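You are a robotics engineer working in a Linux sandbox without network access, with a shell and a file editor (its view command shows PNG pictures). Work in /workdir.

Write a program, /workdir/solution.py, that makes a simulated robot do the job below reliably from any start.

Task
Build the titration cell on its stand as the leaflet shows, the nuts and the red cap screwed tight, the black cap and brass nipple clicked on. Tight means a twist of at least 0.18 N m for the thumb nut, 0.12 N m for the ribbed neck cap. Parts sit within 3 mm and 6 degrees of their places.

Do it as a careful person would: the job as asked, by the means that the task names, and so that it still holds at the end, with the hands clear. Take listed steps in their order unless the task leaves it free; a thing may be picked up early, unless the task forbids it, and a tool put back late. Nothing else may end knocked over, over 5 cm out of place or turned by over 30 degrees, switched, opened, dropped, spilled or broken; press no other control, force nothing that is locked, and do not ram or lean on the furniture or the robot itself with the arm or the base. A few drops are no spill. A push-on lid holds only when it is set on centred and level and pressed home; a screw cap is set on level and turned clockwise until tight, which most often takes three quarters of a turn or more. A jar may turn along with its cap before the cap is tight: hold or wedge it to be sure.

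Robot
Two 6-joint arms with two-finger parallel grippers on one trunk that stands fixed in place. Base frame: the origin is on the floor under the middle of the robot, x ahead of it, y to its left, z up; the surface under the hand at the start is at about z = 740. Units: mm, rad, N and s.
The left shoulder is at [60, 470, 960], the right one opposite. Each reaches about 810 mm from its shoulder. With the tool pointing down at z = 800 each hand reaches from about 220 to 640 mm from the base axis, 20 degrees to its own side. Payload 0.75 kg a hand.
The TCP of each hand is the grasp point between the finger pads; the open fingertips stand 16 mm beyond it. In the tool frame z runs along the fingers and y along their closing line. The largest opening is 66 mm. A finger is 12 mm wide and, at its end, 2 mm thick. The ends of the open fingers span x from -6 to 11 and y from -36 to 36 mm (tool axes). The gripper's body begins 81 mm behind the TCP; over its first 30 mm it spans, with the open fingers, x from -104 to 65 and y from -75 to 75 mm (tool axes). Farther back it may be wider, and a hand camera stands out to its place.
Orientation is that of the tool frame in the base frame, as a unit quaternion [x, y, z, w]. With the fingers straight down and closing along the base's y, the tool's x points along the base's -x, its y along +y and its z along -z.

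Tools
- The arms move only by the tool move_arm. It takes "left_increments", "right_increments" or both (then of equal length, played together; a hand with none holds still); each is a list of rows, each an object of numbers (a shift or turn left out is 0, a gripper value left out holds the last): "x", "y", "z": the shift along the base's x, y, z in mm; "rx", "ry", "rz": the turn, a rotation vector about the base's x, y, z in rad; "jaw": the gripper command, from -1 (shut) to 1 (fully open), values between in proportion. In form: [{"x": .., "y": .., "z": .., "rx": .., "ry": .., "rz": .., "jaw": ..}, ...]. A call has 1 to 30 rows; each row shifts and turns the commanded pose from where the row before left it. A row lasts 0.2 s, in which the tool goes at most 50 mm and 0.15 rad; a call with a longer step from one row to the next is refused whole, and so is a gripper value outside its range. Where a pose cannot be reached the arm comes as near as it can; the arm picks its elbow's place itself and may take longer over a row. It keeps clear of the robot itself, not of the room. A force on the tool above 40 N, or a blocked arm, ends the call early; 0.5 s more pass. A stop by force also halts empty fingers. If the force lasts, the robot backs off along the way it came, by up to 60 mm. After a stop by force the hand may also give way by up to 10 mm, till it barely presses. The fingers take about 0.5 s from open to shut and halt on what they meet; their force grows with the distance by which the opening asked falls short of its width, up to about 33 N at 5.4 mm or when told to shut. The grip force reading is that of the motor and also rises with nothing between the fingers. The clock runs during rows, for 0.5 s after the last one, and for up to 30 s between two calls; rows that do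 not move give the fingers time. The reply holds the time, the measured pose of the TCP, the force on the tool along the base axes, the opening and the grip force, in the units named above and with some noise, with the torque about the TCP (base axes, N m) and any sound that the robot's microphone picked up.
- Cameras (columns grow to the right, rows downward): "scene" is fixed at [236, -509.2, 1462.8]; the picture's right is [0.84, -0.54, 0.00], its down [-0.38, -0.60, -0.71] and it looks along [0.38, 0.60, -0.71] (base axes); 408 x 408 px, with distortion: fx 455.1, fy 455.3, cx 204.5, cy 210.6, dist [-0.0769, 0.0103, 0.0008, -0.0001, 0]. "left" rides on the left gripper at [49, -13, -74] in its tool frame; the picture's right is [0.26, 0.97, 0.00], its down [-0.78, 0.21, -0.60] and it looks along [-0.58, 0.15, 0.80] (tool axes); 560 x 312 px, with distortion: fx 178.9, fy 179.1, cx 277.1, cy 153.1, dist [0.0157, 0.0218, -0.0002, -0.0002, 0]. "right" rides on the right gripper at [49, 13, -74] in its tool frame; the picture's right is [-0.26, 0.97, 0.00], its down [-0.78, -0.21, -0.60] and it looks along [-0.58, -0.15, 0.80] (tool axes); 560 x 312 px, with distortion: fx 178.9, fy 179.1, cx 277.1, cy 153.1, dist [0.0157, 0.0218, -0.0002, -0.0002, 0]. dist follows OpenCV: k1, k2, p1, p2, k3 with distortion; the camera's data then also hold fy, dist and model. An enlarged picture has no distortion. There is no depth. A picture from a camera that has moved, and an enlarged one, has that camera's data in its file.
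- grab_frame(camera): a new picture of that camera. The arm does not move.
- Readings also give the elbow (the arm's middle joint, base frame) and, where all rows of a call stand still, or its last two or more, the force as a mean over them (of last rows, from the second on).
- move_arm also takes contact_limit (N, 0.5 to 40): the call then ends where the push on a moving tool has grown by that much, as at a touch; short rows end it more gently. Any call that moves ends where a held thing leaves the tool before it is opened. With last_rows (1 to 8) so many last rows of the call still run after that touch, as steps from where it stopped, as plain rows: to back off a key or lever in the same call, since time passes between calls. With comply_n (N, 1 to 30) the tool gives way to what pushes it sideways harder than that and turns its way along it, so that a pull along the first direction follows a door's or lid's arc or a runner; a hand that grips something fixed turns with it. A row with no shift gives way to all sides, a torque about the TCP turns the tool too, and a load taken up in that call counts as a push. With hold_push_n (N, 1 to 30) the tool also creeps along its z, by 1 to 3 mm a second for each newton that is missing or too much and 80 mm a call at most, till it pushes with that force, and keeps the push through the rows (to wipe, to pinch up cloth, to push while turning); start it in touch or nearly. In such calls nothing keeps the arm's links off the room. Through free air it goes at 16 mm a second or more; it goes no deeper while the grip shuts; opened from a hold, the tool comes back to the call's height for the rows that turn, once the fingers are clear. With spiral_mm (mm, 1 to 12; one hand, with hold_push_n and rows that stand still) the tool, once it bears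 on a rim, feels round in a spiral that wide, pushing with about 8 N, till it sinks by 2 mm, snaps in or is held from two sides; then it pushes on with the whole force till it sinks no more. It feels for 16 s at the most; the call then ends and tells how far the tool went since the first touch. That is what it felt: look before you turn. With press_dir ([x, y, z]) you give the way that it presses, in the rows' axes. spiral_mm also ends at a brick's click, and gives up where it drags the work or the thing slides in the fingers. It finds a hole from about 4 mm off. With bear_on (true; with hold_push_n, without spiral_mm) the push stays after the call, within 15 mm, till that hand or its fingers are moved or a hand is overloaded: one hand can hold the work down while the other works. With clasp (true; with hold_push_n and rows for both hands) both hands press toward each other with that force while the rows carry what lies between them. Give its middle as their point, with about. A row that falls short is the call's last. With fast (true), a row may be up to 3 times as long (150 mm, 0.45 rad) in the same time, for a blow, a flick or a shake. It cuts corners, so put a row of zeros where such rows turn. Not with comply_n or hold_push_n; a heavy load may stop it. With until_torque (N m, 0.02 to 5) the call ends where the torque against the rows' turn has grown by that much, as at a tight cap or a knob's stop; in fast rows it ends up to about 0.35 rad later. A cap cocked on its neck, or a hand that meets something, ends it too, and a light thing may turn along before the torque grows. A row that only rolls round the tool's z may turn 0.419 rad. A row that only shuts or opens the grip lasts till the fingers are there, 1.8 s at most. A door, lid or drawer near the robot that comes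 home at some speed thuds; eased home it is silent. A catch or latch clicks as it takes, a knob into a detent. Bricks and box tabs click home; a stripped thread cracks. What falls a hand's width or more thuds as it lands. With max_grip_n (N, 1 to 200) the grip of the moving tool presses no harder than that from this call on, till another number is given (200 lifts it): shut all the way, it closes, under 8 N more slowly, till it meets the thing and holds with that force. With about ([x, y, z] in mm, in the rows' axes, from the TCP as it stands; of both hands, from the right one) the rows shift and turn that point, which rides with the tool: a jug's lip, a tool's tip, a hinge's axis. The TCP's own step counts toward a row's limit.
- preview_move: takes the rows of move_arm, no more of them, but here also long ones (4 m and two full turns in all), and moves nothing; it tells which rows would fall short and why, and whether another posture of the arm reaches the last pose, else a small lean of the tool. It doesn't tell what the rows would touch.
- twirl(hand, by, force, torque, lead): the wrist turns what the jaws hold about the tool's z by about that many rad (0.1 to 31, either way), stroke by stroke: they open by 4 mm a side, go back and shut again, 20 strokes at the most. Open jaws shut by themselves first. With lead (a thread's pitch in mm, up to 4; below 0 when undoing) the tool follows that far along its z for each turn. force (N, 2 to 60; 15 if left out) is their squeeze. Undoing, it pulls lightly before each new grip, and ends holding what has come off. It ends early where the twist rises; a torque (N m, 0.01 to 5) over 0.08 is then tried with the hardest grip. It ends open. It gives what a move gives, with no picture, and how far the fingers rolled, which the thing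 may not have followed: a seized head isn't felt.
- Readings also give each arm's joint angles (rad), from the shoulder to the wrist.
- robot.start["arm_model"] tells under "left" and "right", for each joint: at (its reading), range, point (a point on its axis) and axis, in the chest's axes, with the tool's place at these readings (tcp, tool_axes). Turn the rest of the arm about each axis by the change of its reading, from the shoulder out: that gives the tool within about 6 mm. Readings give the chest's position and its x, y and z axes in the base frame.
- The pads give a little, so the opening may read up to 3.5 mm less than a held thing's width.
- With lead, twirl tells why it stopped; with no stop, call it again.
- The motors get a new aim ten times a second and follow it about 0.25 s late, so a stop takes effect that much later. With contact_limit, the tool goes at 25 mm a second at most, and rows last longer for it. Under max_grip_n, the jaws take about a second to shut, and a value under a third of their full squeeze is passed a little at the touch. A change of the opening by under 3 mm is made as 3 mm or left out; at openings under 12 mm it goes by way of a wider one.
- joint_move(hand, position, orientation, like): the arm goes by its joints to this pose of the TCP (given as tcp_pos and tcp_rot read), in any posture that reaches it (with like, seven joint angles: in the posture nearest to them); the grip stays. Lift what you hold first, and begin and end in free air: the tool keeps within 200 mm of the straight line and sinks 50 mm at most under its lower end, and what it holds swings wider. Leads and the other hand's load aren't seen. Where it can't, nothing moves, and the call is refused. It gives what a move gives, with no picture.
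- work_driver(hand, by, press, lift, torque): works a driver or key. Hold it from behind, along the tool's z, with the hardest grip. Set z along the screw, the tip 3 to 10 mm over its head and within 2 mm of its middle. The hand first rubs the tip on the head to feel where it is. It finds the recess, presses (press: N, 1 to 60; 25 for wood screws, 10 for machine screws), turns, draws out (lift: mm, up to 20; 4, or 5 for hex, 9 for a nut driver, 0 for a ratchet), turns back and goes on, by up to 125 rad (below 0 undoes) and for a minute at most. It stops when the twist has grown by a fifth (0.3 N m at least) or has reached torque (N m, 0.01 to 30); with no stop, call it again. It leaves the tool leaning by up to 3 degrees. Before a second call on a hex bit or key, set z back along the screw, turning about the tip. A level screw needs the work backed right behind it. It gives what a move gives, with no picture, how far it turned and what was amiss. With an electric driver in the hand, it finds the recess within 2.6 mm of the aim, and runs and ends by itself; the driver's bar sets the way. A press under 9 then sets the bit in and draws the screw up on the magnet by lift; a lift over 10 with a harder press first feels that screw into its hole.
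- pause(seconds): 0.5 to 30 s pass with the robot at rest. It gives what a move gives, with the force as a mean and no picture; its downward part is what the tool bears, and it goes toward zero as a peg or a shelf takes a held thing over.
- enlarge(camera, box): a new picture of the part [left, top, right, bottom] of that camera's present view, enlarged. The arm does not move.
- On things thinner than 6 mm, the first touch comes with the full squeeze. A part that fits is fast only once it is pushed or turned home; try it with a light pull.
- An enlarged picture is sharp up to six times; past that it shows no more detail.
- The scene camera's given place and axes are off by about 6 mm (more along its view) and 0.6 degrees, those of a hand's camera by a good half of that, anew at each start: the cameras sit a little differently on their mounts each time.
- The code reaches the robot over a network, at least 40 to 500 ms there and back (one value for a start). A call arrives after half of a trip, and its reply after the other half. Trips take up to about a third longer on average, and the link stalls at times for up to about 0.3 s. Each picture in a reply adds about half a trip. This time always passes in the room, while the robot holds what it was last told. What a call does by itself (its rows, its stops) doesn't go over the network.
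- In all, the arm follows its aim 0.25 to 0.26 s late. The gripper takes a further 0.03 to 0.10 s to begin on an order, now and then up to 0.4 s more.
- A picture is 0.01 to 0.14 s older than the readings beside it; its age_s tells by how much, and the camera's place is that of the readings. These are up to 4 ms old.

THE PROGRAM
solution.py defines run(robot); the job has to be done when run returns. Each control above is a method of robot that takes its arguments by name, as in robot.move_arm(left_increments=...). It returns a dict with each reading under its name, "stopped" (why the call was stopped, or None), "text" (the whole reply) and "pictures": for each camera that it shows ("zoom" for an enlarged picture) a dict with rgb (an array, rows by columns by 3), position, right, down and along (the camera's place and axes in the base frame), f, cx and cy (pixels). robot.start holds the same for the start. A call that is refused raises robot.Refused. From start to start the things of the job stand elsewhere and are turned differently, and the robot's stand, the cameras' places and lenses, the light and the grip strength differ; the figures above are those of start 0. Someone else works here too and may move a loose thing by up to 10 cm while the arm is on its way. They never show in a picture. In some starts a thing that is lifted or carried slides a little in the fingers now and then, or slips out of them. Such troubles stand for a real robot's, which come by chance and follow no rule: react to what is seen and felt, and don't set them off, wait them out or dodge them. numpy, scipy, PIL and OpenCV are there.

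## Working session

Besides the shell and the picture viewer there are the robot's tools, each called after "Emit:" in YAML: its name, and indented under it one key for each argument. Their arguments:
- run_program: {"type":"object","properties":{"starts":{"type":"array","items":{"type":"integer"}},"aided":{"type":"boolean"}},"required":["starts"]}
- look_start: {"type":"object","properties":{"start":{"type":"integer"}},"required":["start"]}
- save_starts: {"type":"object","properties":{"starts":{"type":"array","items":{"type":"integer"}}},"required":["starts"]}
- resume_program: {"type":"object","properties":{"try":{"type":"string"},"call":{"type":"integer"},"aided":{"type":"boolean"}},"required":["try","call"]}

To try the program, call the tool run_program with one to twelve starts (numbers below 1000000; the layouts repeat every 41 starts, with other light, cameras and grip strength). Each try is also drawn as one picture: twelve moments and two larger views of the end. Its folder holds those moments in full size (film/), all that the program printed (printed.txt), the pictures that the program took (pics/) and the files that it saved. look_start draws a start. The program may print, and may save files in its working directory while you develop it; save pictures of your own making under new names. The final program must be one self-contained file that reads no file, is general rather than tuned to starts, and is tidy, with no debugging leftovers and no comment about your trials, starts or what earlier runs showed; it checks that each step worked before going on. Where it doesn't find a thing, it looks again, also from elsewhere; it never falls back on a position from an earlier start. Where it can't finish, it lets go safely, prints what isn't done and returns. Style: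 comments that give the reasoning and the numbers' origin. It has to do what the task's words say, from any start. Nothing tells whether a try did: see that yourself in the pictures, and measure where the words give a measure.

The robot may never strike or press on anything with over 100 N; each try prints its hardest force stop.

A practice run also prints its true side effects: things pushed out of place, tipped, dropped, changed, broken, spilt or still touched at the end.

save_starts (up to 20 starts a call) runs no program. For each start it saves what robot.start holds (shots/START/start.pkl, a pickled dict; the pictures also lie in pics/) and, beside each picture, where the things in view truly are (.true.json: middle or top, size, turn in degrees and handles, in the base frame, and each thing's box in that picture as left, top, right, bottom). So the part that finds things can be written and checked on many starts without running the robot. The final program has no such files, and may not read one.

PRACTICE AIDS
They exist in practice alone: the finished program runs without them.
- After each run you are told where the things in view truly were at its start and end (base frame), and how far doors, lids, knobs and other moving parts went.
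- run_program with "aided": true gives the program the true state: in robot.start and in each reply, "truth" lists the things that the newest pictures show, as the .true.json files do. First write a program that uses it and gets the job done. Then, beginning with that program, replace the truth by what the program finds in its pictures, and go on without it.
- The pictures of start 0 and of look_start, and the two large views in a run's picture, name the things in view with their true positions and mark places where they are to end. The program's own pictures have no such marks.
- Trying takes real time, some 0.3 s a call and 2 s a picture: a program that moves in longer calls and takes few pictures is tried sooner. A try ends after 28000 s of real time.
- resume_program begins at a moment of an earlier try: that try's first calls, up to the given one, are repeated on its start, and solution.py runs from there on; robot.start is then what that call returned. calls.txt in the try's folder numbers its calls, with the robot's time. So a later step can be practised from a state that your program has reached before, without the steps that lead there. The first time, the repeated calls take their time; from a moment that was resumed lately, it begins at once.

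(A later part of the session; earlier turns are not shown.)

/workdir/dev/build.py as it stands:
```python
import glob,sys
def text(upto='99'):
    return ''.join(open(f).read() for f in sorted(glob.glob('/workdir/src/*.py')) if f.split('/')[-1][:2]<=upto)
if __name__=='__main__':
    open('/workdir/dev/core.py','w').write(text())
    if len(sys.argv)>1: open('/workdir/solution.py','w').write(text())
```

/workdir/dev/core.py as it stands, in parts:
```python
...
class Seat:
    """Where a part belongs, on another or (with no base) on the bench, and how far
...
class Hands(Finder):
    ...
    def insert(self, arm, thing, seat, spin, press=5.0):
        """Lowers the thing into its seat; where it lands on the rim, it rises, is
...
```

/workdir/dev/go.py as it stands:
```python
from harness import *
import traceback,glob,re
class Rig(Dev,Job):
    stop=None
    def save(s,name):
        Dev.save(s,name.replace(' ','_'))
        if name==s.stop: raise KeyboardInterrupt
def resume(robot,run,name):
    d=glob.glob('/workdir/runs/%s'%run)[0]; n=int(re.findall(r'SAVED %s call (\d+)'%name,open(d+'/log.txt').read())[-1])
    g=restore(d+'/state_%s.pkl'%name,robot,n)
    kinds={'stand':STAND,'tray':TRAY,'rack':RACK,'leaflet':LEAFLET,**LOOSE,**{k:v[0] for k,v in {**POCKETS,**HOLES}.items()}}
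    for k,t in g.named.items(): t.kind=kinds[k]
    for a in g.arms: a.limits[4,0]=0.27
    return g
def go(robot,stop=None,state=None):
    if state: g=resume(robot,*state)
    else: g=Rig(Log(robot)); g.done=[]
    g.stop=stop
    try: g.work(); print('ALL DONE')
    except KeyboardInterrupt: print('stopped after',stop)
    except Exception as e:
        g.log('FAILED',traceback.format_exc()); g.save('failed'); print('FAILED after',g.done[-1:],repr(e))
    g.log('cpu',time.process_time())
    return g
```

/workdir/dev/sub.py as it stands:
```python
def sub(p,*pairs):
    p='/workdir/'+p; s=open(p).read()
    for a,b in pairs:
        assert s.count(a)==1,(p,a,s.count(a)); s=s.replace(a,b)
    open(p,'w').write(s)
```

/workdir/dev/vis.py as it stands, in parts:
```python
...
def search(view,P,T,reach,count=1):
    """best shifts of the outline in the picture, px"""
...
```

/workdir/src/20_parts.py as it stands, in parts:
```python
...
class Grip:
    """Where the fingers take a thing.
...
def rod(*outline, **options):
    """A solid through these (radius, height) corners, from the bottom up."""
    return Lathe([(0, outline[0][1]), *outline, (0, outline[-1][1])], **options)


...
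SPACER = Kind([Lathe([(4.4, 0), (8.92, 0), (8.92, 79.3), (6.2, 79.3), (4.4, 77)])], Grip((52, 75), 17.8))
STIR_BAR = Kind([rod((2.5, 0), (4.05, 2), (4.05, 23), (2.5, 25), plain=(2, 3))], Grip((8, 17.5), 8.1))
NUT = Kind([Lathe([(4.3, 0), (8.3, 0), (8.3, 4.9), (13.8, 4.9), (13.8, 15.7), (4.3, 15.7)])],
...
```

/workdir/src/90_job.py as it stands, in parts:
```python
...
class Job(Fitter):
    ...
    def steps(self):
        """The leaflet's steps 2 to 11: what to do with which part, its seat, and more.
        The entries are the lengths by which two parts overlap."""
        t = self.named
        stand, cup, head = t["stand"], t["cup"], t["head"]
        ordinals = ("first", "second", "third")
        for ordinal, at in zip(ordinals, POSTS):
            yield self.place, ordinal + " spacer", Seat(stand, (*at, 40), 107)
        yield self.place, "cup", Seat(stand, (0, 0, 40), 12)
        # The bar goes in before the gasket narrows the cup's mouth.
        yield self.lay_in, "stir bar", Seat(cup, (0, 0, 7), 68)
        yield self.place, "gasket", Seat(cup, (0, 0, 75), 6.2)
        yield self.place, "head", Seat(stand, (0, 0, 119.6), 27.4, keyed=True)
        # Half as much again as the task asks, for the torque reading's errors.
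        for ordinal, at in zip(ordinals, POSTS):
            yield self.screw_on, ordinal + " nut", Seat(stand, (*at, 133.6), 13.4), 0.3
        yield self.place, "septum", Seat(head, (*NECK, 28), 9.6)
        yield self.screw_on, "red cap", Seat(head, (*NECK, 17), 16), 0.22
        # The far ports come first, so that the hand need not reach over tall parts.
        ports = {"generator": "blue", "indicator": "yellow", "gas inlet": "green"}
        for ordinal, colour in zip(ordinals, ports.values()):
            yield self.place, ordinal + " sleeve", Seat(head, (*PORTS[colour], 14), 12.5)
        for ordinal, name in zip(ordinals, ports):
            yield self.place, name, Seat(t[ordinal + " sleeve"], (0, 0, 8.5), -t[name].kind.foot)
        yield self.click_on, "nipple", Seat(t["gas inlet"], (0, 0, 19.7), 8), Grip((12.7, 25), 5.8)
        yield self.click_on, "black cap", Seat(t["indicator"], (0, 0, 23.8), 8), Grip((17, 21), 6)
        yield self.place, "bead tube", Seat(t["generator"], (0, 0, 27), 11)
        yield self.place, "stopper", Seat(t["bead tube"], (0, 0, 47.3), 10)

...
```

View /tmp/m.png

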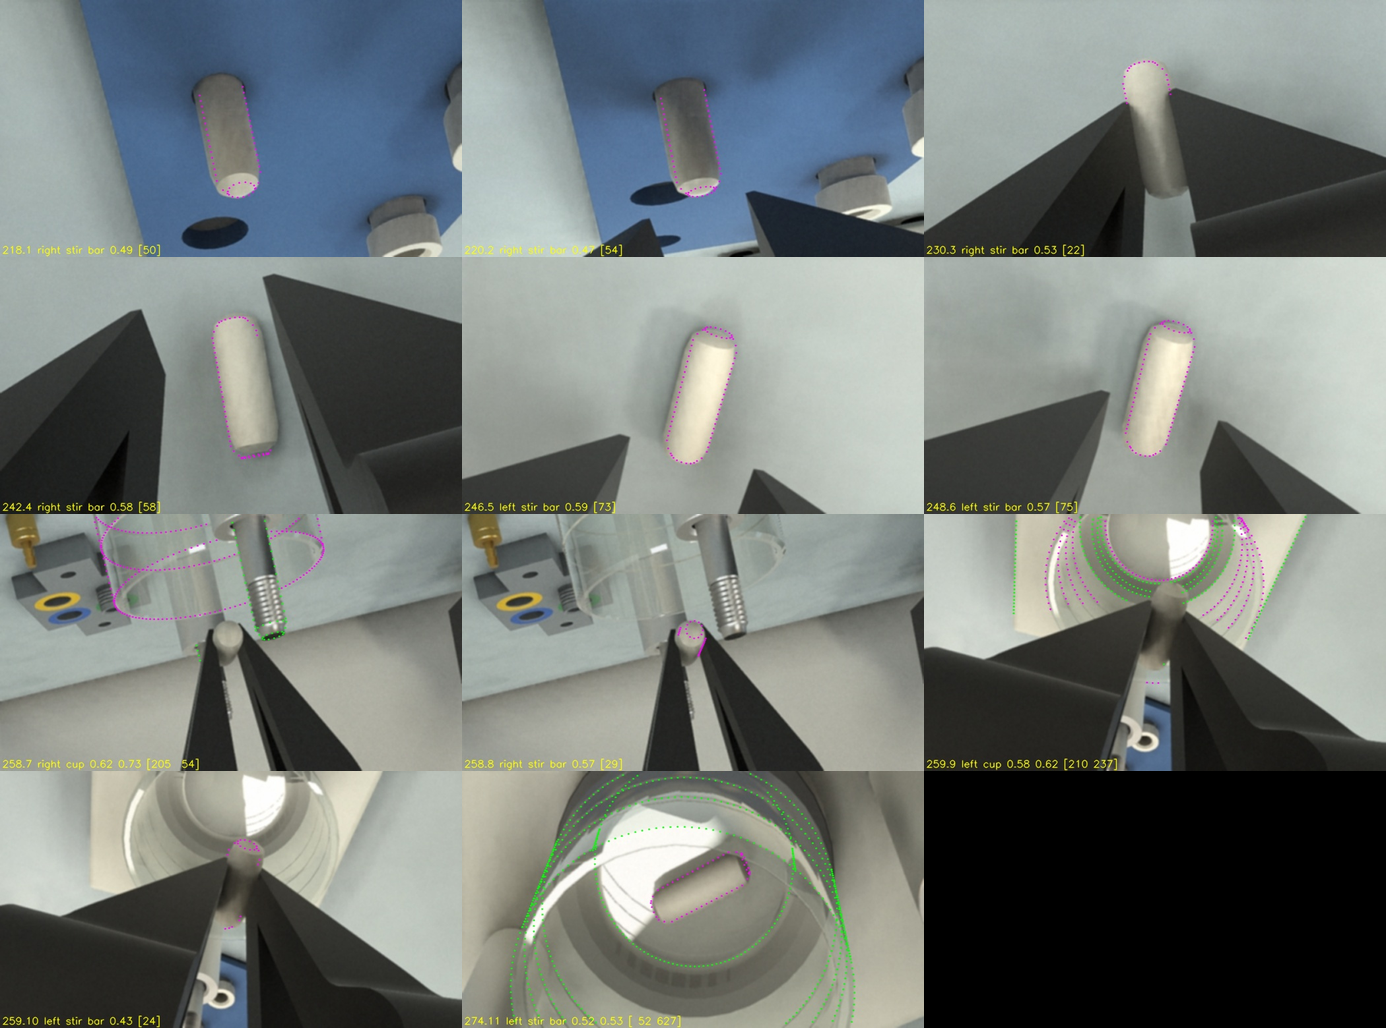

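```bash
cd /workdir; cat > /tmp/e.py <<'E'
import sys; sys.path.insert(0,'/workdir/dev')
from sub import sub
sub('src/20_parts.py',
("rod((2.5, 0), (4.05, 2), (4.05, 23), (2.5, 25), plain=(2, 3))], Grip((8, 17.5), 8.1))","rod((3.5, 0), (4.45, 2.5), (4.45, 22.5), (3.5, 25), plain=(2, 3))], Grip((8, 17.5), 8.9))"))
sub('src/90_job.py',('Seat(cup, (0, 0, 7), 68)','Seat(cup, (0, 0, 7.5), 68)'))
E
python3 /tmp/e.py; python3 dev/build.py
cat > solution.py <<'E'
import sys; sys.path.insert(0,'/workdir/dev')
from go import *
def run(robot):
    go(robot)
E
```

```text
(no output)
```

Emit:
run_program:
  starts: [2,3,5,6,7,8,9,10,11,12]

```text
start 2: the program ran to its end; ended at 1131 s after 664 calls; force stops 0; side effects: none; picture: runs/043_start2/film.png
truly, at the start (base frame, mm): cell stand middle [524.0, 76.0, 813.0], turned -78.0 degrees; cell cup middle [625.0, 241.0, 777.0], turned -68.0 degrees; cell gasket middle [369.0, 151.0, 745.0], turned -77.0 degrees; cell head middle [458.0, 390.0, 754.0], turned -64.0 degrees; spacer middle [443.0, -90.0, 784.0], turned -63.0 degrees; spacer middle [468.0, -139.0, 784.0], turned -63.0 degrees; small stir bar middle [493.0, -188.0, 756.0], turned -63.0 degrees; joint sleeve middle [394.0, -115.0, 754.0], turned -63.0 degrees; joint sleeve middle [419.0, -164.0, 754.0], turned -63.0 degrees; joint sleeve middle [444.0, -213.0, 754.0], turned -63.0 degrees; septum plug middle [469.0, -262.0, 751.0], turned -63.0 degrees; generator electrode middle [638.0, -131.0, 806.0], turned -75.0 degrees; indicator electrode middle [663.0, -227.0, 810.0], turned -75.0 degrees; gas inlet middle [626.0, -82.0, 807.0], turned -75.0 degrees; bead tube middle [651.0, -179.0, 848.0], turned -75.0 degrees; vent stopper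 middle [518.0, -237.0, 754.0], turned -63.0 degrees
truly, at the end (base frame, mm): cell stand middle [394.0, 98.0, 813.0], turned -79.0 degrees; cell cup middle [395.0, 98.0, 817.0], turned -114.0 degrees; cell gasket middle [395.0, 97.0, 854.0], turned -81.0 degrees; cell head middle [395.0, 97.0, 873.0], turned -79.0 degrees; spacer middle [384.0, 151.0, 820.0], turned -13.0 degrees; spacer middle [406.0, 44.0, 820.0], turned -21.0 degrees; joint sleeve middle [409.0, 116.0, 872.0], turned -37.0 degrees; joint sleeve middle [416.0, -161.0, 754.0], turned -64.0 degrees; joint sleeve middle [440.0, -210.0, 754.0], turned -64.0 degrees; septum plug middle [382.0, 78.0, 886.0], turned 22.0 degrees; generator electrode middle [638.0, -131.0, 806.0], turned -75.0 degrees; indicator electrode middle [663.0, -227.0, 810.0], turned -75.0 degrees; gas inlet middle [626.0, -82.0, 807.0], turned -75.0 degrees; bead tube middle [651.0, -179.0, 848.0], turned -75.0 degrees; vent stopper middle [514.0, -235.0, 754.0], turned -64.0 degrees; thumb nut middle [384.0, 151.0, 881.0], turned -123.0 degrees
FAILED after ['first sleeve'] Trouble('no hand can bring the second sleeve to its place')

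start 3: the program ran to its end; ended at 2220 s after 1482 calls; force stops 1, the hardest at 40 N; side effects: none; picture: runs/043_start3/film.png
truly, at the start (base frame, mm): cell stand middle [468.0, 82.0, 813.0], turned -81.0 degrees; cell cup middle [644.0, 215.0, 777.0], turned -90.0 degrees; cell gasket middle [483.0, 231.0, 745.0], turned -86.0 degrees; cell head middle [483.0, 368.0, 754.0], turned -92.0 degrees; spacer middle [444.0, -84.0, 784.0], turned -55.0 degrees; spacer middle [476.0, -129.0, 784.0], turned -55.0 degrees; small stir bar middle [508.0, -174.0, 756.0], turned -55.0 degrees; joint sleeve middle [400.0, -116.0, 754.0], turned -55.0 degrees; joint sleeve middle [431.0, -161.0, 754.0], turned -55.0 degrees; joint sleeve middle [463.0, -206.0, 754.0], turned -55.0 degrees; septum plug middle [495.0, -250.0, 751.0], turned -55.0 degrees; generator electrode middle [652.0, -124.0, 806.0], turned -98.0 degrees; indicator electrode middle [639.0, -223.0, 810.0], turned -98.0 degrees; gas inlet middle [659.0, -74.0, 807.0], turned -98.0 degrees; bead tube middle [645.0, -173.0, 848.0], turned -98.0 degrees; vent stopper middle [540.0, -219.0, 754.0], turned -55.0 degrees
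truly, at the end (base frame, mm): cell stand middle [400.0, 100.0, 813.0], turned -88.0 degrees; cell cup middle [400.0, 99.0, 817.0], turned -114.0 degrees; cell gasket middle [401.0, 99.0, 854.0], turned -103.0 degrees; cell head middle [400.0, 99.0, 873.0], turned -88.0 degrees; spacer middle [398.0, 155.0, 820.0], turned -2.0 degrees; spacer middle [402.0, 44.0, 820.0], turned -12.0 degrees; small stir bar middle [400.0, 96.0, 788.0], turned 3.0 degrees; joint sleeve middle [417.0, 116.0, 872.0], turned -43.0 degrees; joint sleeve middle [417.0, 83.0, 872.0], turned -42.0 degrees; joint sleeve middle [384.0, 115.0, 872.0], turned 37.0 degrees; septum plug middle [385.0, 82.0, 886.0], turned 17.0 degrees; generator electrode middle [417.0, 116.0, 859.0], turned -69.0 degrees; indicator electrode middle [417.0, 83.0, 862.0], turned 1.0 degrees; gas inlet middle [384.0, 115.0, 859.0], turned -35.0 degrees; bead tube middle [645.0, -172.0, 848.0], turned -98.0 degrees; vent stopper middle [537.0, -221.0, 754.0], turned -56.0 degrees
FAILED after ['nipple'] Trouble('the black cap would not stay in its place')

start 5: the program ran to its end; ended at 1624 s after 1125 calls; force stops 0; side effects: none; picture: runs/043_start5/film.png
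truly, at the start (base frame, mm): cell stand middle [463.0, 68.0, 813.0], turned -90.0 degrees; cell cup middle [646.0, 153.0, 777.0], turned -100.0 degrees; cell gasket middle [435.0, 214.0, 745.0], turned -118.0 degrees; cell head middle [474.0, 420.0, 754.0], turned -111.0 degrees; spacer middle [509.0, -66.0, 784.0], turned -87.0 degrees; spacer middle [513.0, -121.0, 784.0], turned -87.0 degrees; joint sleeve middle [455.0, -69.0, 754.0], turned -87.0 degrees; joint sleeve middle [458.0, -124.0, 754.0], turned -87.0 degrees; joint sleeve middle [461.0, -179.0, 754.0], turned -87.0 degrees; septum plug middle [464.0, -234.0, 751.0], turned -87.0 degrees; generator electrode middle [635.0, -172.0, 806.0], turned -91.0 degrees; indicator electrode middle [632.0, -272.0, 810.0], turned -91.0 degrees; gas inlet middle [636.0, -122.0, 807.0], turned -91.0 degrees; bead tube middle [633.0, -222.0, 848.0], turned -91.0 degrees; vent stopper middle [519.0, -231.0, 754.0], turned -87.0 degrees; thumb nut middle [557.0, 205.0, 748.0], turned -125.0 degrees
truly, at the end (base frame, mm): cell stand middle [379.0, 84.0, 813.0], turned -88.0 degrees; cell cup middle [380.0, 83.0, 817.0], turned -104.0 degrees; cell gasket middle [380.0, 82.0, 854.0], turned -134.0 degrees; cell head middle [380.0, 83.0, 873.0], turned -88.0 degrees; spacer middle [382.0, 29.0, 820.0], turned -69.0 degrees; joint sleeve middle [395.0, 101.0, 872.0], turned -36.0 degrees; joint sleeve middle [397.0, 68.0, 872.0], turned -147.0 degrees; joint sleeve middle [363.0, 100.0, 872.0], turned 17.0 degrees; septum plug middle [364.0, 66.0, 886.0], turned -17.0 degrees; generator electrode middle [395.0, 101.0, 859.0], turned -48.0 degrees; indicator electrode middle [397.0, 67.0, 862.0], turned -67.0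 degrees; gas inlet middle [364.0, 99.0, 859.0], turned -60.0 degrees; bead tube middle [395.0, 102.0, 928.0], turned -43.0 degrees; vent stopper middle [395.0, 102.0, 959.0], turned -15.0 degrees; thumb nut middle [377.0, 139.0, 881.0], turned -167.0 degrees; thumb nut middle [381.0, 29.0, 881.0], turned -59.0 degrees
ALL DONE

start 6: the program ran to its end; ended at 427 s after 259 calls; force stops 0; side effects: none; picture: runs/043_start6/film.png
truly, at the start (base frame, mm): cell stand middle [475.0, 91.0, 813.0], turned -88.0 degrees; cell cup middle [630.0, 108.0, 777.0], turned -63.0 degrees; cell gasket middle [338.0, 206.0, 745.0], turned -52.0 degrees; cell head middle [387.0, 375.0, 754.0], turned -81.0 degrees; spacer middle [399.0, -101.0, 784.0], turned -60.0 degrees; spacer middle [426.0, -149.0, 784.0], turned -60.0 degrees; small stir bar middle [454.0, -197.0, 756.0], turned -60.0 degrees; joint sleeve middle [351.0, -129.0, 754.0], turned -60.0 degrees; joint sleeve middle [379.0, -176.0, 754.0], turned -60.0 degrees; joint sleeve middle [406.0, -224.0, 754.0], turned -60.0 degrees; septum plug middle [433.0, -272.0, 751.0], turned -60.0 degrees; generator electrode middle [579.0, -182.0, 806.0], turned -94.0 degrees; indicator electrode middle [571.0, -282.0, 810.0], turned -94.0 degrees; gas inlet middle [582.0, -132.0, 807.0], turned -94.0 degrees; bead tube middle [575.0, -232.0, 848.0], turned -94.0 degrees; vent stopper middle [481.0, -245.0, 754.0], turned -60.0 degrees
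truly, at the end (base frame, mm): cell stand middle [378.0, 35.0, 813.0], turned -85.0 degrees; cell cup middle [378.0, 34.0, 817.0], turned -61.0 degrees; cell gasket middle [338.0, 206.0, 745.0], turned -52.0 degrees; cell head middle [387.0, 375.0, 754.0], turned -81.0 degrees; spacer middle [373.0, 90.0, 820.0], turned -11.0 degrees; spacer middle [383.0, -20.0, 820.0], turned -51.0 degrees; small stir bar middle [453.0, -193.0, 756.0], turned -32.0 degrees; joint sleeve middle [351.0, -129.0, 754.0], turned -60.0 degrees; joint sleeve middle [379.0, -176.0, 754.0], turned -60.0 degrees; joint sleeve middle [406.0, -224.0, 754.0], turned -60.0 degrees; septum plug middle [433.0, -272.0, 751.0], turned -60.0 degrees; generator electrode middle [579.0, -182.0, 806.0], turned -94.0 degrees; indicator electrode middle [571.0, -282.0, 810.0], turned -94.0 degrees; gas inlet middle [582.0, -132.0, 807.0], turned -94.0 degrees; bead tube middle [575.0, -232.0, 848.0], turned -94.0 degrees; vent stopper middle [481.0, -245.0, 754.0], turned -60.0 degrees
FAILED after ['cup'] Trouble('the stir bar would not stay in its place')

start 7: the program ran to its end; ended at 1831 s after 1111 calls; force stops 0; side effects: none; picture: runs/043_start7/film.png
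truly, at the start (base frame, mm): cell stand middle [476.0, 52.0, 813.0], turned -86.0 degrees; cell cup middle [651.0, 153.0, 777.0], turned -70.0 degrees; cell gasket middle [409.0, 198.0, 745.0], turned -123.0 degrees; cell head middle [427.0, 414.0, 754.0], turned -68.0 degrees; spacer middle [539.0, -112.0, 784.0], turned -93.0 degrees; spacer middle [536.0, -167.0, 784.0], turned -93.0 degrees; small stir bar middle [533.0, -222.0, 756.0], turned -93.0 degrees; joint sleeve middle [484.0, -109.0, 754.0], turned -93.0 degrees; joint sleeve middle [481.0, -164.0, 754.0], turned -93.0 degrees; joint sleeve middle [478.0, -219.0, 754.0], turned -93.0 degrees; septum plug middle [475.0, -274.0, 751.0], turned -93.0 degrees; generator electrode middle [658.0, -130.0, 806.0], turned -93.0 degrees; indicator electrode middle [652.0, -230.0, 810.0], turned -93.0 degrees; gas inlet middle [661.0, -80.0, 807.0], turned -93.0 degrees; bead tube middle [655.0, -180.0, 848.0], turned -93.0 degrees; vent stopper middle [530.0, -277.0, 754.0], turned -93.0 degrees
truly, at the end (base frame, mm): cell stand middle [385.0, 5.0, 813.0], turned -86.0 degrees; cell cup middle [386.0, 5.0, 817.0], turned -84.0 degrees; cell gasket middle [386.0, 5.0, 854.0], turned 177.0 degrees; cell head middle [386.0, 5.0, 873.0], turned -86.0 degrees; spacer middle [390.0, -50.0, 820.0], turned -76.0 degrees; joint sleeve middle [404.0, -10.0, 872.0], turned -100.0 degrees; joint sleeve middle [369.0, 21.0, 872.0], turned -41.0 degrees; septum plug middle [371.0, -12.0, 886.0], turned -63.0 degrees; generator electrode middle [402.0, 24.0, 859.0], turned -83.0 degrees; indicator electrode middle [405.0, -9.0, 862.0], turned -88.0 degrees; gas inlet middle [369.0, 21.0, 859.0], turned -120.0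 degrees; bead tube middle [402.0, 24.0, 928.0], turned -77.0 degrees; vent stopper middle [402.0, 24.0, 959.0], turned -19.0 degrees; thumb nut middle [390.0, -50.0, 881.0], turned -111.0 degrees; thumb nut middle [381.0, 60.0, 881.0], turned -167.0 degrees; ribbed neck cap middle [371.0, -13.0, 887.0], turned -165.0 degrees
ALL DONE

start 8: the program ran to its end; ended at 1803 s after 1033 calls; force stops 0; side effects: none; picture: runs/043_start8/film.png
truly, at the start (base frame, mm): cell stand middle [496.0, 84.0, 813.0], turned -95.0 degrees; cell cup middle [644.0, 259.0, 777.0], turned -75.0 degrees; cell gasket middle [356.0, 146.0, 745.0], turned -77.0 degrees; cell head middle [356.0, 344.0, 754.0], turned -91.0 degrees; spacer middle [460.0, -97.0, 784.0], turned -68.0 degrees; spacer middle [481.0, -148.0, 784.0], turned -68.0 degrees; small stir bar middle [501.0, -199.0, 756.0], turned -68.0 degrees; joint sleeve middle [409.0, -117.0, 754.0], turned -68.0 degrees; joint sleeve middle [430.0, -168.0, 754.0], turned -68.0 degrees; joint sleeve middle [450.0, -219.0, 754.0], turned -68.0 degrees; septum plug middle [470.0, -270.0, 751.0], turned -68.0 degrees; generator electrode middle [647.0, -127.0, 806.0], turned -92.0 degrees; indicator electrode middle [644.0, -227.0, 810.0], turned -92.0 degrees; gas inlet middle [649.0, -77.0, 807.0], turned -92.0 degrees; bead tube middle [646.0, -177.0, 848.0], turned -92.0 degrees; vent stopper middle [521.0, -250.0, 754.0], turned -68.0 degrees
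truly, at the end (base frame, mm): cell stand middle [404.0, 108.0, 813.0], turned -100.0 degrees; cell cup middle [405.0, 107.0, 817.0], turned -106.0 degrees; cell gasket middle [405.0, 108.0, 854.0], turned -79.0 degrees; cell head middle [404.0, 108.0, 873.0], turned -100.0 degrees; spacer middle [414.0, 162.0, 820.0], turned -83.0 degrees; spacer middle [394.0, 53.0, 820.0], turned -11.0 degrees; joint sleeve middle [424.0, 121.0, 872.0], turned -84.0 degrees; joint sleeve middle [418.0, 88.0, 872.0], turned 34.0 degrees; joint sleeve middle [390.0, 127.0, 872.0], turned 36.0 degrees; septum plug middle [385.0, 94.0, 886.0], turned 26.0 degrees; generator electrode middle [424.0, 121.0, 859.0], turned -45.0 degrees; indicator electrode middle [418.0, 88.0, 862.0], turned 31.0 degrees; gas inlet middle [390.0, 127.0, 859.0], turned -66.0 degrees; bead tube middle [425.0, 120.0, 928.0], turned -36.0 degrees; vent stopper middle [425.0, 120.0, 959.0], turned 19.0 degrees; thumb nut middle [395.0, 54.0, 881.0], turned -111.0 degrees
ALL DONE

start 9: the program ran to its end; ended at 1997 s after 1455 calls; force stops 0; side effects: none; picture: runs/043_start9/film.png
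truly, at the start (base frame, mm): cell stand middle [457.0, 66.0, 813.0], turned -102.0 degrees; cell cup middle [616.0, 172.0, 777.0], turned -65.0 degrees; cell gasket middle [344.0, 223.0, 745.0], turned -81.0 degrees; cell head middle [471.0, 370.0, 754.0], turned -116.0 degrees; spacer middle [540.0, -120.0, 784.0], turned -111.0 degrees; spacer middle [520.0, -171.0, 784.0], turned -111.0 degrees; small stir bar middle [500.0, -222.0, 756.0], turned -111.0 degrees; joint sleeve middle [489.0, -100.0, 754.0], turned -111.0 degrees; joint sleeve middle [469.0, -151.0, 754.0], turned -111.0 degrees; joint sleeve middle [449.0, -202.0, 754.0], turned -111.0 degrees; septum plug middle [429.0, -254.0, 751.0], turned -111.0 degrees; generator electrode middle [632.0, -154.0, 806.0], turned -86.0 degrees; indicator electrode middle [639.0, -254.0, 810.0], turned -86.0 degrees; gas inlet middle [628.0, -104.0, 807.0], turned -86.0 degrees; bead tube middle [635.0, -204.0, 848.0], turned -86.0 degrees; vent stopper middle [480.0, -274.0, 754.0], turned -111.0 degrees
truly, at the end (base frame, mm): cell stand middle [395.0, 36.0, 813.0], turned -95.0 degrees; cell cup middle [396.0, 35.0, 817.0], turned -95.0 degrees; cell gasket middle [397.0, 35.0, 854.0], turned -116.0 degrees; cell head middle [395.0, 36.0, 873.0], turned -95.0 degrees; spacer middle [391.0, -19.0, 820.0], turned -89.0 degrees; joint sleeve middle [410.0, 19.0, 872.0], turned -140.0 degrees; joint sleeve middle [381.0, 54.0, 872.0], turned -114.0 degrees; septum plug middle [377.0, 21.0, 886.0], turned -87.0 degrees; generator electrode middle [414.0, 51.0, 859.0], turned -47.0 degrees; indicator electrode middle [410.0, 18.0, 862.0], turned 1.0 degrees; gas inlet middle [381.0, 53.0, 859.0], turned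 -49.0 degrees; bead tube middle [634.0, -203.0, 848.0], turned -85.0 degrees; vent stopper middle [478.0, -275.0, 754.0], turned -111.0 degrees; thumb nut middle [400.0, 91.0, 881.0], turned -155.0 degrees; thumb nut middle [390.0, -19.0, 881.0], turned 141.0 degrees; ribbed neck cap middle [378.0, 21.0, 887.0], turned -132.0 degrees
FAILED after ['nipple'] Trouble('the black cap would not stay in its place')

start 10: the program ran to its end; ended at 448 s after 266 calls; force stops 0; side effects: none; picture: runs/043_start10/film.png
truly, at the start (base frame, mm): cell stand middle [524.0, 87.0, 813.0], turned -68.0 degrees; cell cup middle [617.0, 260.0, 777.0], turned -106.0 degrees; cell gasket middle [361.0, 127.0, 745.0], turned -122.0 degrees; cell head middle [399.0, 396.0, 754.0], turned -126.0 degrees; spacer middle [428.0, -97.0, 784.0], turned -82.0 degrees; spacer middle [436.0, -151.0, 784.0], turned -82.0 degrees; small stir bar middle [444.0, -206.0, 756.0], turned -82.0 degrees; joint sleeve middle [374.0, -104.0, 754.0], turned -82.0 degrees; joint sleeve middle [381.0, -159.0, 754.0], turned -82.0 degrees; joint sleeve middle [389.0, -213.0, 754.0], turned -82.0 degrees; septum plug middle [397.0, -268.0, 751.0], turned -82.0 degrees; generator electrode middle [591.0, -138.0, 806.0], turned -81.0 degrees; indicator electrode middle [607.0, -237.0, 810.0], turned -81.0 degrees; gas inlet middle [583.0, -89.0, 807.0], turned -81.0 degrees; bead tube middle [599.0, -188.0, 848.0], turned -81.0 degrees; vent stopper middle [451.0, -260.0, 754.0], turned -82.0 degrees
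truly, at the end (base frame, mm): cell stand middle [405.0, 110.0, 813.0], turned -73.0 degrees; cell cup middle [405.0, 110.0, 817.0], turned 168.0 degrees; cell gasket middle [295.0, -21.0, 745.0], turned -137.0 degrees; cell head middle [399.0, 396.0, 754.0], turned -126.0 degrees; spacer middle [390.0, 163.0, 820.0], turned -27.0 degrees; spacer middle [422.0, 58.0, 820.0], turned -107.0 degrees; small stir bar middle [385.0, -26.0, 744.0], turned -125.0 degrees; joint sleeve middle [372.0, -105.0, 754.0], turned -82.0 degrees; joint sleeve middle [381.0, -159.0, 754.0], turned -82.0 degrees; joint sleeve middle [389.0, -214.0, 754.0], turned -82.0 degrees; septum plug middle [397.0, -268.0, 751.0], turned -81.0 degrees; generator electrode middle [591.0, -138.0, 806.0], turned -81.0 degrees; indicator electrode middle [607.0, -237.0, 810.0], turned -81.0 degrees; gas inlet middle [583.0, -89.0, 807.0], turned -81.0 degrees; bead tube middle [599.0, -188.0, 848.0], turned -81.0 degrees; vent stopper middle [452.0, -260.0, 754.0], turned -81.0 degrees
FAILED after ['cup'] Trouble('the left hand cannot reach its goal')

start 11: the program ran to its end; ended at 1693 s after 1018 calls; force stops 0; side effects: none; picture: runs/043_start11/film.png
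truly, at the start (base frame, mm): cell stand middle [497.0, 56.0, 813.0], turned -99.0 degrees; cell cup middle [645.0, 266.0, 777.0], turned -92.0 degrees; cell gasket middle [504.0, 211.0, 745.0], turned -91.0 degrees; cell head middle [350.0, 315.0, 754.0], turned -84.0 degrees; spacer middle [428.0, -90.0, 784.0], turned -64.0 degrees; spacer middle [452.0, -139.0, 784.0], turned -64.0 degrees; small stir bar middle [477.0, -188.0, 756.0], turned -64.0 degrees; joint sleeve middle [379.0, -114.0, 754.0], turned -64.0 degrees; joint sleeve middle [403.0, -163.0, 754.0], turned -64.0 degrees; joint sleeve middle [427.0, -213.0, 754.0], turned -64.0 degrees; septum plug middle [452.0, -262.0, 751.0], turned -64.0 degrees; generator electrode middle [659.0, -172.0, 806.0], turned -96.0 degrees; indicator electrode middle [649.0, -272.0, 810.0], turned -96.0 degrees; gas inlet middle [664.0, -122.0, 807.0], turned -96.0 degrees; bead tube middle [654.0, -222.0, 848.0], turned -96.0 degrees; vent stopper middle [501.0, -238.0, 754.0], turned -64.0 degrees
truly, at the end (base frame, mm): cell stand middle [405.0, 94.0, 813.0], turned -97.0 degrees; cell cup middle [406.0, 94.0, 817.0], turned -81.0 degrees; cell gasket middle [407.0, 94.0, 854.0], turned -108.0 degrees; cell head middle [406.0, 94.0, 873.0], turned -98.0 degrees; spacer middle [413.0, 148.0, 820.0], turned -11.0 degrees; spacer middle [398.0, 40.0, 820.0], turned -9.0 degrees; small stir bar middle [407.0, 92.0, 788.0], turned -9.0 degrees; joint sleeve middle [425.0, 108.0, 872.0], turned -49.0 degrees; joint sleeve middle [419.0, 75.0, 872.0], turned -112.0 degrees; joint sleeve middle [392.0, 113.0, 872.0], turned 38.0 degrees; septum plug middle [388.0, 80.0, 886.0], turned 21.0 degrees; generator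 electrode middle [425.0, 109.0, 859.0], turned -41.0 degrees; indicator electrode middle [419.0, 74.0, 862.0], turned 22.0 degrees; gas inlet middle [392.0, 113.0, 859.0], turned -53.0 degrees; bead tube middle [425.0, 109.0, 928.0], turned -74.0 degrees; vent stopper middle [426.0, 109.0, 959.0], turned 23.0 degrees
ALL DONE

start 12: the program ran to its end; ended at 1779 s after 1054 calls; force stops 0; side effects: none; picture: runs/043_start12/film.png
truly, at the start (base frame, mm): cell stand middle [527.0, 90.0, 813.0], turned -96.0 degrees; cell cup middle [665.0, 119.0, 777.0], turned -78.0 degrees; cell gasket middle [374.0, 184.0, 745.0], turned -88.0 degrees; cell head middle [404.0, 375.0, 754.0], turned -64.0 degrees; spacer middle [479.0, -100.0, 784.0], turned -67.0 degrees; spacer middle [500.0, -151.0, 784.0], turned -67.0 degrees; small stir bar middle [522.0, -201.0, 756.0], turned -67.0 degrees; joint sleeve middle [428.0, -121.0, 754.0], turned -67.0 degrees; joint sleeve middle [450.0, -172.0, 754.0], turned -67.0 degrees; joint sleeve middle [471.0, -223.0, 754.0], turned -67.0 degrees; septum plug middle [492.0, -273.0, 751.0], turned -67.0 degrees; generator electrode middle [663.0, -113.0, 806.0], turned -90.0 degrees; indicator electrode middle [664.0, -213.0, 810.0], turned -90.0 degrees; gas inlet middle [663.0, -63.0, 807.0], turned -90.0 degrees; bead tube middle [664.0, -163.0, 848.0], turned -90.0 degrees; vent stopper middle [543.0, -252.0, 754.0], turned -67.0 degrees
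truly, at the end (base frame, mm): cell stand middle [362.0, 6.0, 813.0], turned -97.0 degrees; cell cup middle [362.0, 5.0, 817.0], turned -152.0 degrees; cell gasket middle [362.0, 5.0, 854.0], turned -113.0 degrees; cell head middle [362.0, 5.0, 873.0], turned -97.0 degrees; spacer middle [369.0, 61.0, 820.0], turned -23.0 degrees; spacer middle [355.0, -49.0, 820.0], turned -49.0 degrees; small stir bar middle [362.0, 6.0, 788.0], turned 176.0 degrees; joint sleeve middle [380.0, 20.0, 872.0], turned -70.0 degrees; joint sleeve middle [377.0, -13.0, 872.0], turned -83.0 degrees; joint sleeve middle [348.0, 23.0, 872.0], turned -36.0 degrees; septum plug middle [344.0, -9.0, 886.0], turned -33.0 degrees; generator electrode middle [380.0, 20.0, 859.0], turned 15.0 degrees; indicator electrode middle [376.0, -13.0, 862.0], turned 17.0 degrees; gas inlet middle [348.0, 23.0, 859.0], turned -140.0 degrees; bead tube middle [380.0, 21.0, 928.0], turned -61.0 degrees; vent stopper middle [380.0, 21.0, 959.0], turned -35.0 degrees
ALL DONE
```

```bash
cd /workdir; cat > dev/sm.py <<'E'
import sys,glob,re
for d in sorted(glob.glob('/workdir/runs/%s*'%sys.argv[1]),key=lambda d:(d.split('/')[-1][:3],int(d.split('start')[-1]))):
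    last=None; out=[]; notes=[]; tw=[]; plan=None
    for l in open(d+'/log.txt'):
        w=l.split()
        if not w: continue
        if 'SAVED' in l and '_over' not in l and w[2]!='lost':
            n=int(w[0]); c=n-(last or n); last=n
            usual={'first_nut':105,'second_nut':105,'red_cap':85,'nipple':70,'black_cap':70,'stir_bar':75}.get(w[2],52)
            if c>usual or notes: out.append('%s@%d(%d)%s'%(w[2],n,c,' '+'; '.join(notes) if notes else ''))
            notes=[]
        elif re.search(r' (AGAIN|LOST|FAILED|NOTE)',l): notes.append(' '.join(w)[:70].replace(' Traceback (most recent call last):',''))
        elif 'SEATED bar' in l: notes.append(l.split('SEATED')[1].strip())
        elif ' twist ' in l: tw.append(w[2])
        elif ' turned ' in l and tw: notes.append('T'+str(max(tw))+'/%d'%len(tw)); tw=[]
        elif 'TEXT' in l and not re.search('torque grew|heard: snap$',l.strip()): notes.append(' '.join(w)[:70])
        elif ' plan ' in l and re.search(r' -\d\d\.\d\d \(',l): notes.append(' '.join(w[1:]))
    print(d.split('/')[-1],' | '.join(out))
E
python3 dev/sm.py 043
```

```text
043_start2 stir_bar@295(68) plan stir bar -10.37 ('left', 90); bar [2.1 0.1 7.5] 0.21 | first_nut@449(90) T0.38/4 | second_nut@536(87) T0.39/2 | red_cap@631(62) T0.37/3 | failed@664(0) 664 FAILED
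043_start3 stir_bar@266(58) plan stir bar -11.49 ('left', 90); bar [ 0.3 -1.8  7.5] 2.18 | gasket@324(58) | first_nut@459(99) T0.37/6 | second_nut@549(90) T0.34/6 | red_cap@642(61) T0.42/2 | first_sleeve@734(92) | second_sleeve@770(36) plan second sleeve -12.48 ('right', 57) | failed@1482(520) 1068 AGAIN black cap; 1164 AGAIN black cap; 1256 AGAIN black cap; 1357 TEXT stops so far: 1, the hardest at 40 N; 1357 TEXT stopped in row 1 (left hand): the force on the tool passed i; 1358 TEXT stops so far: 1, the hardest at 40 N; 1359 TEXT stops so far: 1, the hardest at 40 N; 1360 TEXT stops so far: 1, the hardest at 40 N; 1361 TEXT stops so far: 1, the hardest at 40 N; 1362 AGAIN black cap; 1363 TEXT stops so far: 1, the hardest at 40 N; 1365 TEXT stops so far: 1, the hardest at 40 N; 1367 TEXT stops so far: 1, the hardest at 40 N; 1368 TEXT stops so far: 1, the hardest at 40 N; 1369 TEXT stops so far: 1, the hardest at 40 N; 1370 TEXT stops so far: 1, the hardest at 40 N; 1371 TEXT stops so far: 1, the hardest at 40 N; 1372 TEXT stops so far: 1, the hardest at 40 N; 1373 TEXT stops so far: 1, the hardest at 40 N; 1374 TEXT stops so far: 1, the hardest at 40 N; 1375 TEXT stops so far: 1, the hardest at 40 N; 1376 TEXT stops so far: 1, the hardest at 40 N; 1377 TEXT stops so far: 1, the hardest at 40 N; 1378 TEXT stops so far: 1, the hardest at 40 N; 1379 TEXT stops so far: 1, the hardest at 40 N; 1380 TEXT stops so far: 1, the hardest at 40 N; 1381 TEXT stops so far: 1, the hardest at 40 N; 1384 TEXT stops so far: 1, the hardest at 40 N; 1385 TEXT stops so far: 1, the hardest at 40 N; 1386 TEXT stops so far: 1, the hardest at 40 N; 1387 TEXT stops so far: 1, the hardest at 40 N; 1388 TEXT stops so far: 1, the hardest at 40 N; 1389 TEXT stops so far: 1, the hardest at 40 N; 1390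 TEXT stops so far: 1, the hardest at 40 N; 1391 TEXT stops so far: 1, the hardest at 40 N; 1392 TEXT stops so far: 1, the hardest at 40 N; 1393 TEXT stops so far: 1, the hardest at 40 N; 1394 TEXT stops so far: 1, the hardest at 40 N; 1397 TEXT stops so far: 1, the hardest at 40 N; 1398 TEXT stops so far: 1, the hardest at 40 N; 1400 TEXT stops so far: 1, the hardest at 40 N; 1401 TEXT stops so far: 1, the hardest at 40 N; 1402 TEXT stops so far: 1, the hardest at 40 N; 1403 TEXT stops so far: 1, the hardest at 40 N; 1404 TEXT stops so far: 1, the hardest at 40 N; 1405 TEXT stops so far: 1, the hardest at 40 N; 1406 TEXT stops so far: 1, the hardest at 40 N; 1407 TEXT stops so far: 1, the hardest at 40 N; 1408 TEXT stops so far: 1, the hardest at 40 N; 1409 TEXT stops so far: 1, the hardest at 40 N; 1410 TEXT stops so far: 1, the hardest at 40 N; 1411 TEXT stops so far: 1, the hardest at 40 N; 1412 TEXT stops so far: 1, the hardest at 40 N; 1413 TEXT stops so far: 1, the hardest at 40 N; 1414 TEXT stops so far: 1, the hardest at 40 N; 1415 TEXT stops so far: 1, the hardest at 40 N; 1416 TEXT stops so far: 1, the hardest at 40 N; 1417 TEXT stops so far: 1, the hardest at 40 N; 1418 TEXT stops so far: 1, the hardest at 40 N; 1419 TEXT stops so far: 1, the hardest at 40 N; 1420 TEXT stops so far: 1, the hardest at 40 N; 1421 TEXT stops so far: 1, the hardest at 40 N; 1423 TEXT stops so far: 1, the hardest at 40 N; 1425 TEXT stops so far: 1, the hardest at 40 N; 1426 TEXT stops so far: 1, the hardest at 40 N; 1427 TEXT stops so far: 1, the hardest at 40 N; 1428 TEXT stops so far: 1, the hardest at 40 N; 1429 TEXT stops so far: 1, the hardest at 40 N; 1430 TEXT stops so far: 1, the hardest at 40 N; 1431 TEXT stops so far: 1, the hardest at 40 N; 1432 TEXT stops so far: 1, the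 hardest at 40 N; 1433 TEXT stops so far: 1, the hardest at 40 N; 1434 TEXT stops so far: 1, the hardest at 40 N; 1435 TEXT stops so far: 1, the hardest at 40 N; 1436 TEXT stops so far: 1, the hardest at 40 N; 1437 TEXT stops so far: 1, the hardest at 40 N; 1438 TEXT stops so far: 1, the hardest at 40 N; 1439 TEXT stops so far: 1, the hardest at 40 N; 1440 TEXT stops so far: 1, the hardest at 40 N; 1441 TEXT stops so far: 1, the hardest at 40 N; 1442 TEXT stops so far: 1, the hardest at 40 N; 1443 TEXT stops so far: 1, the hardest at 40 N; 1444 TEXT stops so far: 1, the hardest at 40 N; 1445 TEXT stops so far: 1, the hardest at 40 N; 1446 TEXT stops so far: 1, the hardest at 40 N; 1447 TEXT stops so far: 1, the hardest at 40 N; 1448 TEXT stops so far: 1, the hardest at 40 N; 1449 TEXT stops so far: 1, the hardest at 40 N; 1450 TEXT stops so far: 1, the hardest at 40 N; 1451 TEXT stops so far: 1, the hardest at 40 N; 1452 TEXT stops so far: 1, the hardest at 40 N; 1453 TEXT stops so far: 1, the hardest at 40 N; 1455 TEXT stops so far: 1, the hardest at 40 N; 1457 TEXT stops so far: 1, the hardest at 40 N; 1458 TEXT stops so far: 1, the hardest at 40 N; 1459 TEXT stops so far: 1, the hardest at 40 N; 1460 TEXT stops so far: 1, the hardest at 40 N; 1461 TEXT stops so far: 1, the hardest at 40 N; 1462 TEXT stops so far: 1, the hardest at 40 N; 1463 TEXT stops so far: 1, the hardest at 40 N; 1464 TEXT stops so far: 1, the hardest at 40 N; 1465 TEXT stops so far: 1, the hardest at 40 N; 1466 TEXT stops so far: 1, the hardest at 40 N; 1467 TEXT stops so far: 1, the hardest at 40 N; 1468 TEXT stops so far: 1, the hardest at 40 N; 1469 TEXT stops so far: 1, the hardest at 40 N; 1470 TEXT stops so far: 1, the hardest at 40 N; 1471 TEXT stops so far: 1, the hardest at 40 N; 1472 TEXT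 stops so far: 1, the hardest at 40 N; 1473 TEXT stops so far: 1, the hardest at 40 N; 1474 TEXT stops so far: 1, the hardest at 40 N; 1475 TEXT stops so far: 1, the hardest at 40 N; 1476 TEXT stops so far: 1, the hardest at 40 N; 1477 TEXT stops so far: 1, the hardest at 40 N; 1478 TEXT stops so far: 1, the hardest at 40 N; 1479 TEXT stops so far: 1, the hardest at 40 N; 1480 TEXT stops so far: 1, the hardest at 40 N; 1481 TEXT stops so far: 1, the hardest at 40 N; 1482 AGAIN black cap; 1482 FAILED
043_start5 stir_bar@270(60) plan stir bar -10.34 ('left', 90); bar [ 2.  -3.8  7.5] 0.89 | first_nut@435(88) T0.37/5 | second_nut@528(93) T0.36/4 | septum@577(49) 533 LOST septum it is not where it was | red_cap@638(61) T0.31/3 | first_sleeve@720(82) | second_sleeve@817(97)
043_start6 stand@110(35) 91 AGAIN stand | failed@259(32) 240 LOST stir bar the fingers missed it; 245 LOST stir bar it is not where it was; 249 LOST stir bar it is not where it was; 253 LOST stir bar it is not where it was; 257 LOST stir bar it is not where it was; 259 FAILED
043_start7 stand@160(89) 88 AGAIN stand; 104 AGAIN stand; 122 AGAIN stand; 142 AGAIN stand | stir_bar@333(63) plan stir bar -12.42 ('right', 80); bar [-3.1  1.5  7.5] -0.81 | gasket@403(70) | first_nut@528(93) T0.33/8 | second_nut@618(90) T0.32/6 | red_cap@730(65) T0.27/6
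043_start8 stir_bar@309(70) plan stir bar -19.02 ('right', 62); bar [0.  0.  7.5] -0.00 | first_nut@467(91) T0.35/6 | second_nut@564(97) T0.32/4 | red_cap@662(66) T0.40/3 | second_sleeve@729(34) plan second sleeve -19.04 ('right', 42)
043_start9 stand@103(34) 86 AGAIN stand | stir_bar@277(61) plan stir bar -10.49 ('left', 90); bar [-0.7  2.5  7.5] -0.46 | gasket@341(64) 307 AGAIN gasket | first_nut@467(94) T0.37/8 | second_nut@574(107) T0.36/5 | red_cap@664(61) T0.31/5 | failed@1455(523) 1031 AGAIN black cap; 1142 AGAIN black cap; 1238 AGAIN black cap; 1350 AGAIN black cap; 1455 AGAIN black cap; 1455 FAILED
043_start10 failed@266(40) plan stir bar -13.73 ('left', 90); 266 FAILED
043_start11 stir_bar@262(63) plan stir bar -10.46 ('left', 90); bar [ 3.2 -2.2  7.5] -0.22 | first_nut@420(92) T0.33/6 | second_nut@518(98) T0.38/7 | red_cap@605(59) T0.29/2
043_start12 stand@144(72) 91 AGAIN stand; 107 AGAIN stand; 125 AGAIN stand | stir_bar@311(56) plan stir bar -12.35 ('right', 80); bar [-0.2 -1.2  7.5] -2.37 | first_nut@488(100) 392 LOST first nut it is not where it was; T0.36/5 | second_nut@582(94) T0.35/7 | red_cap@681(68) T0.26/2
```

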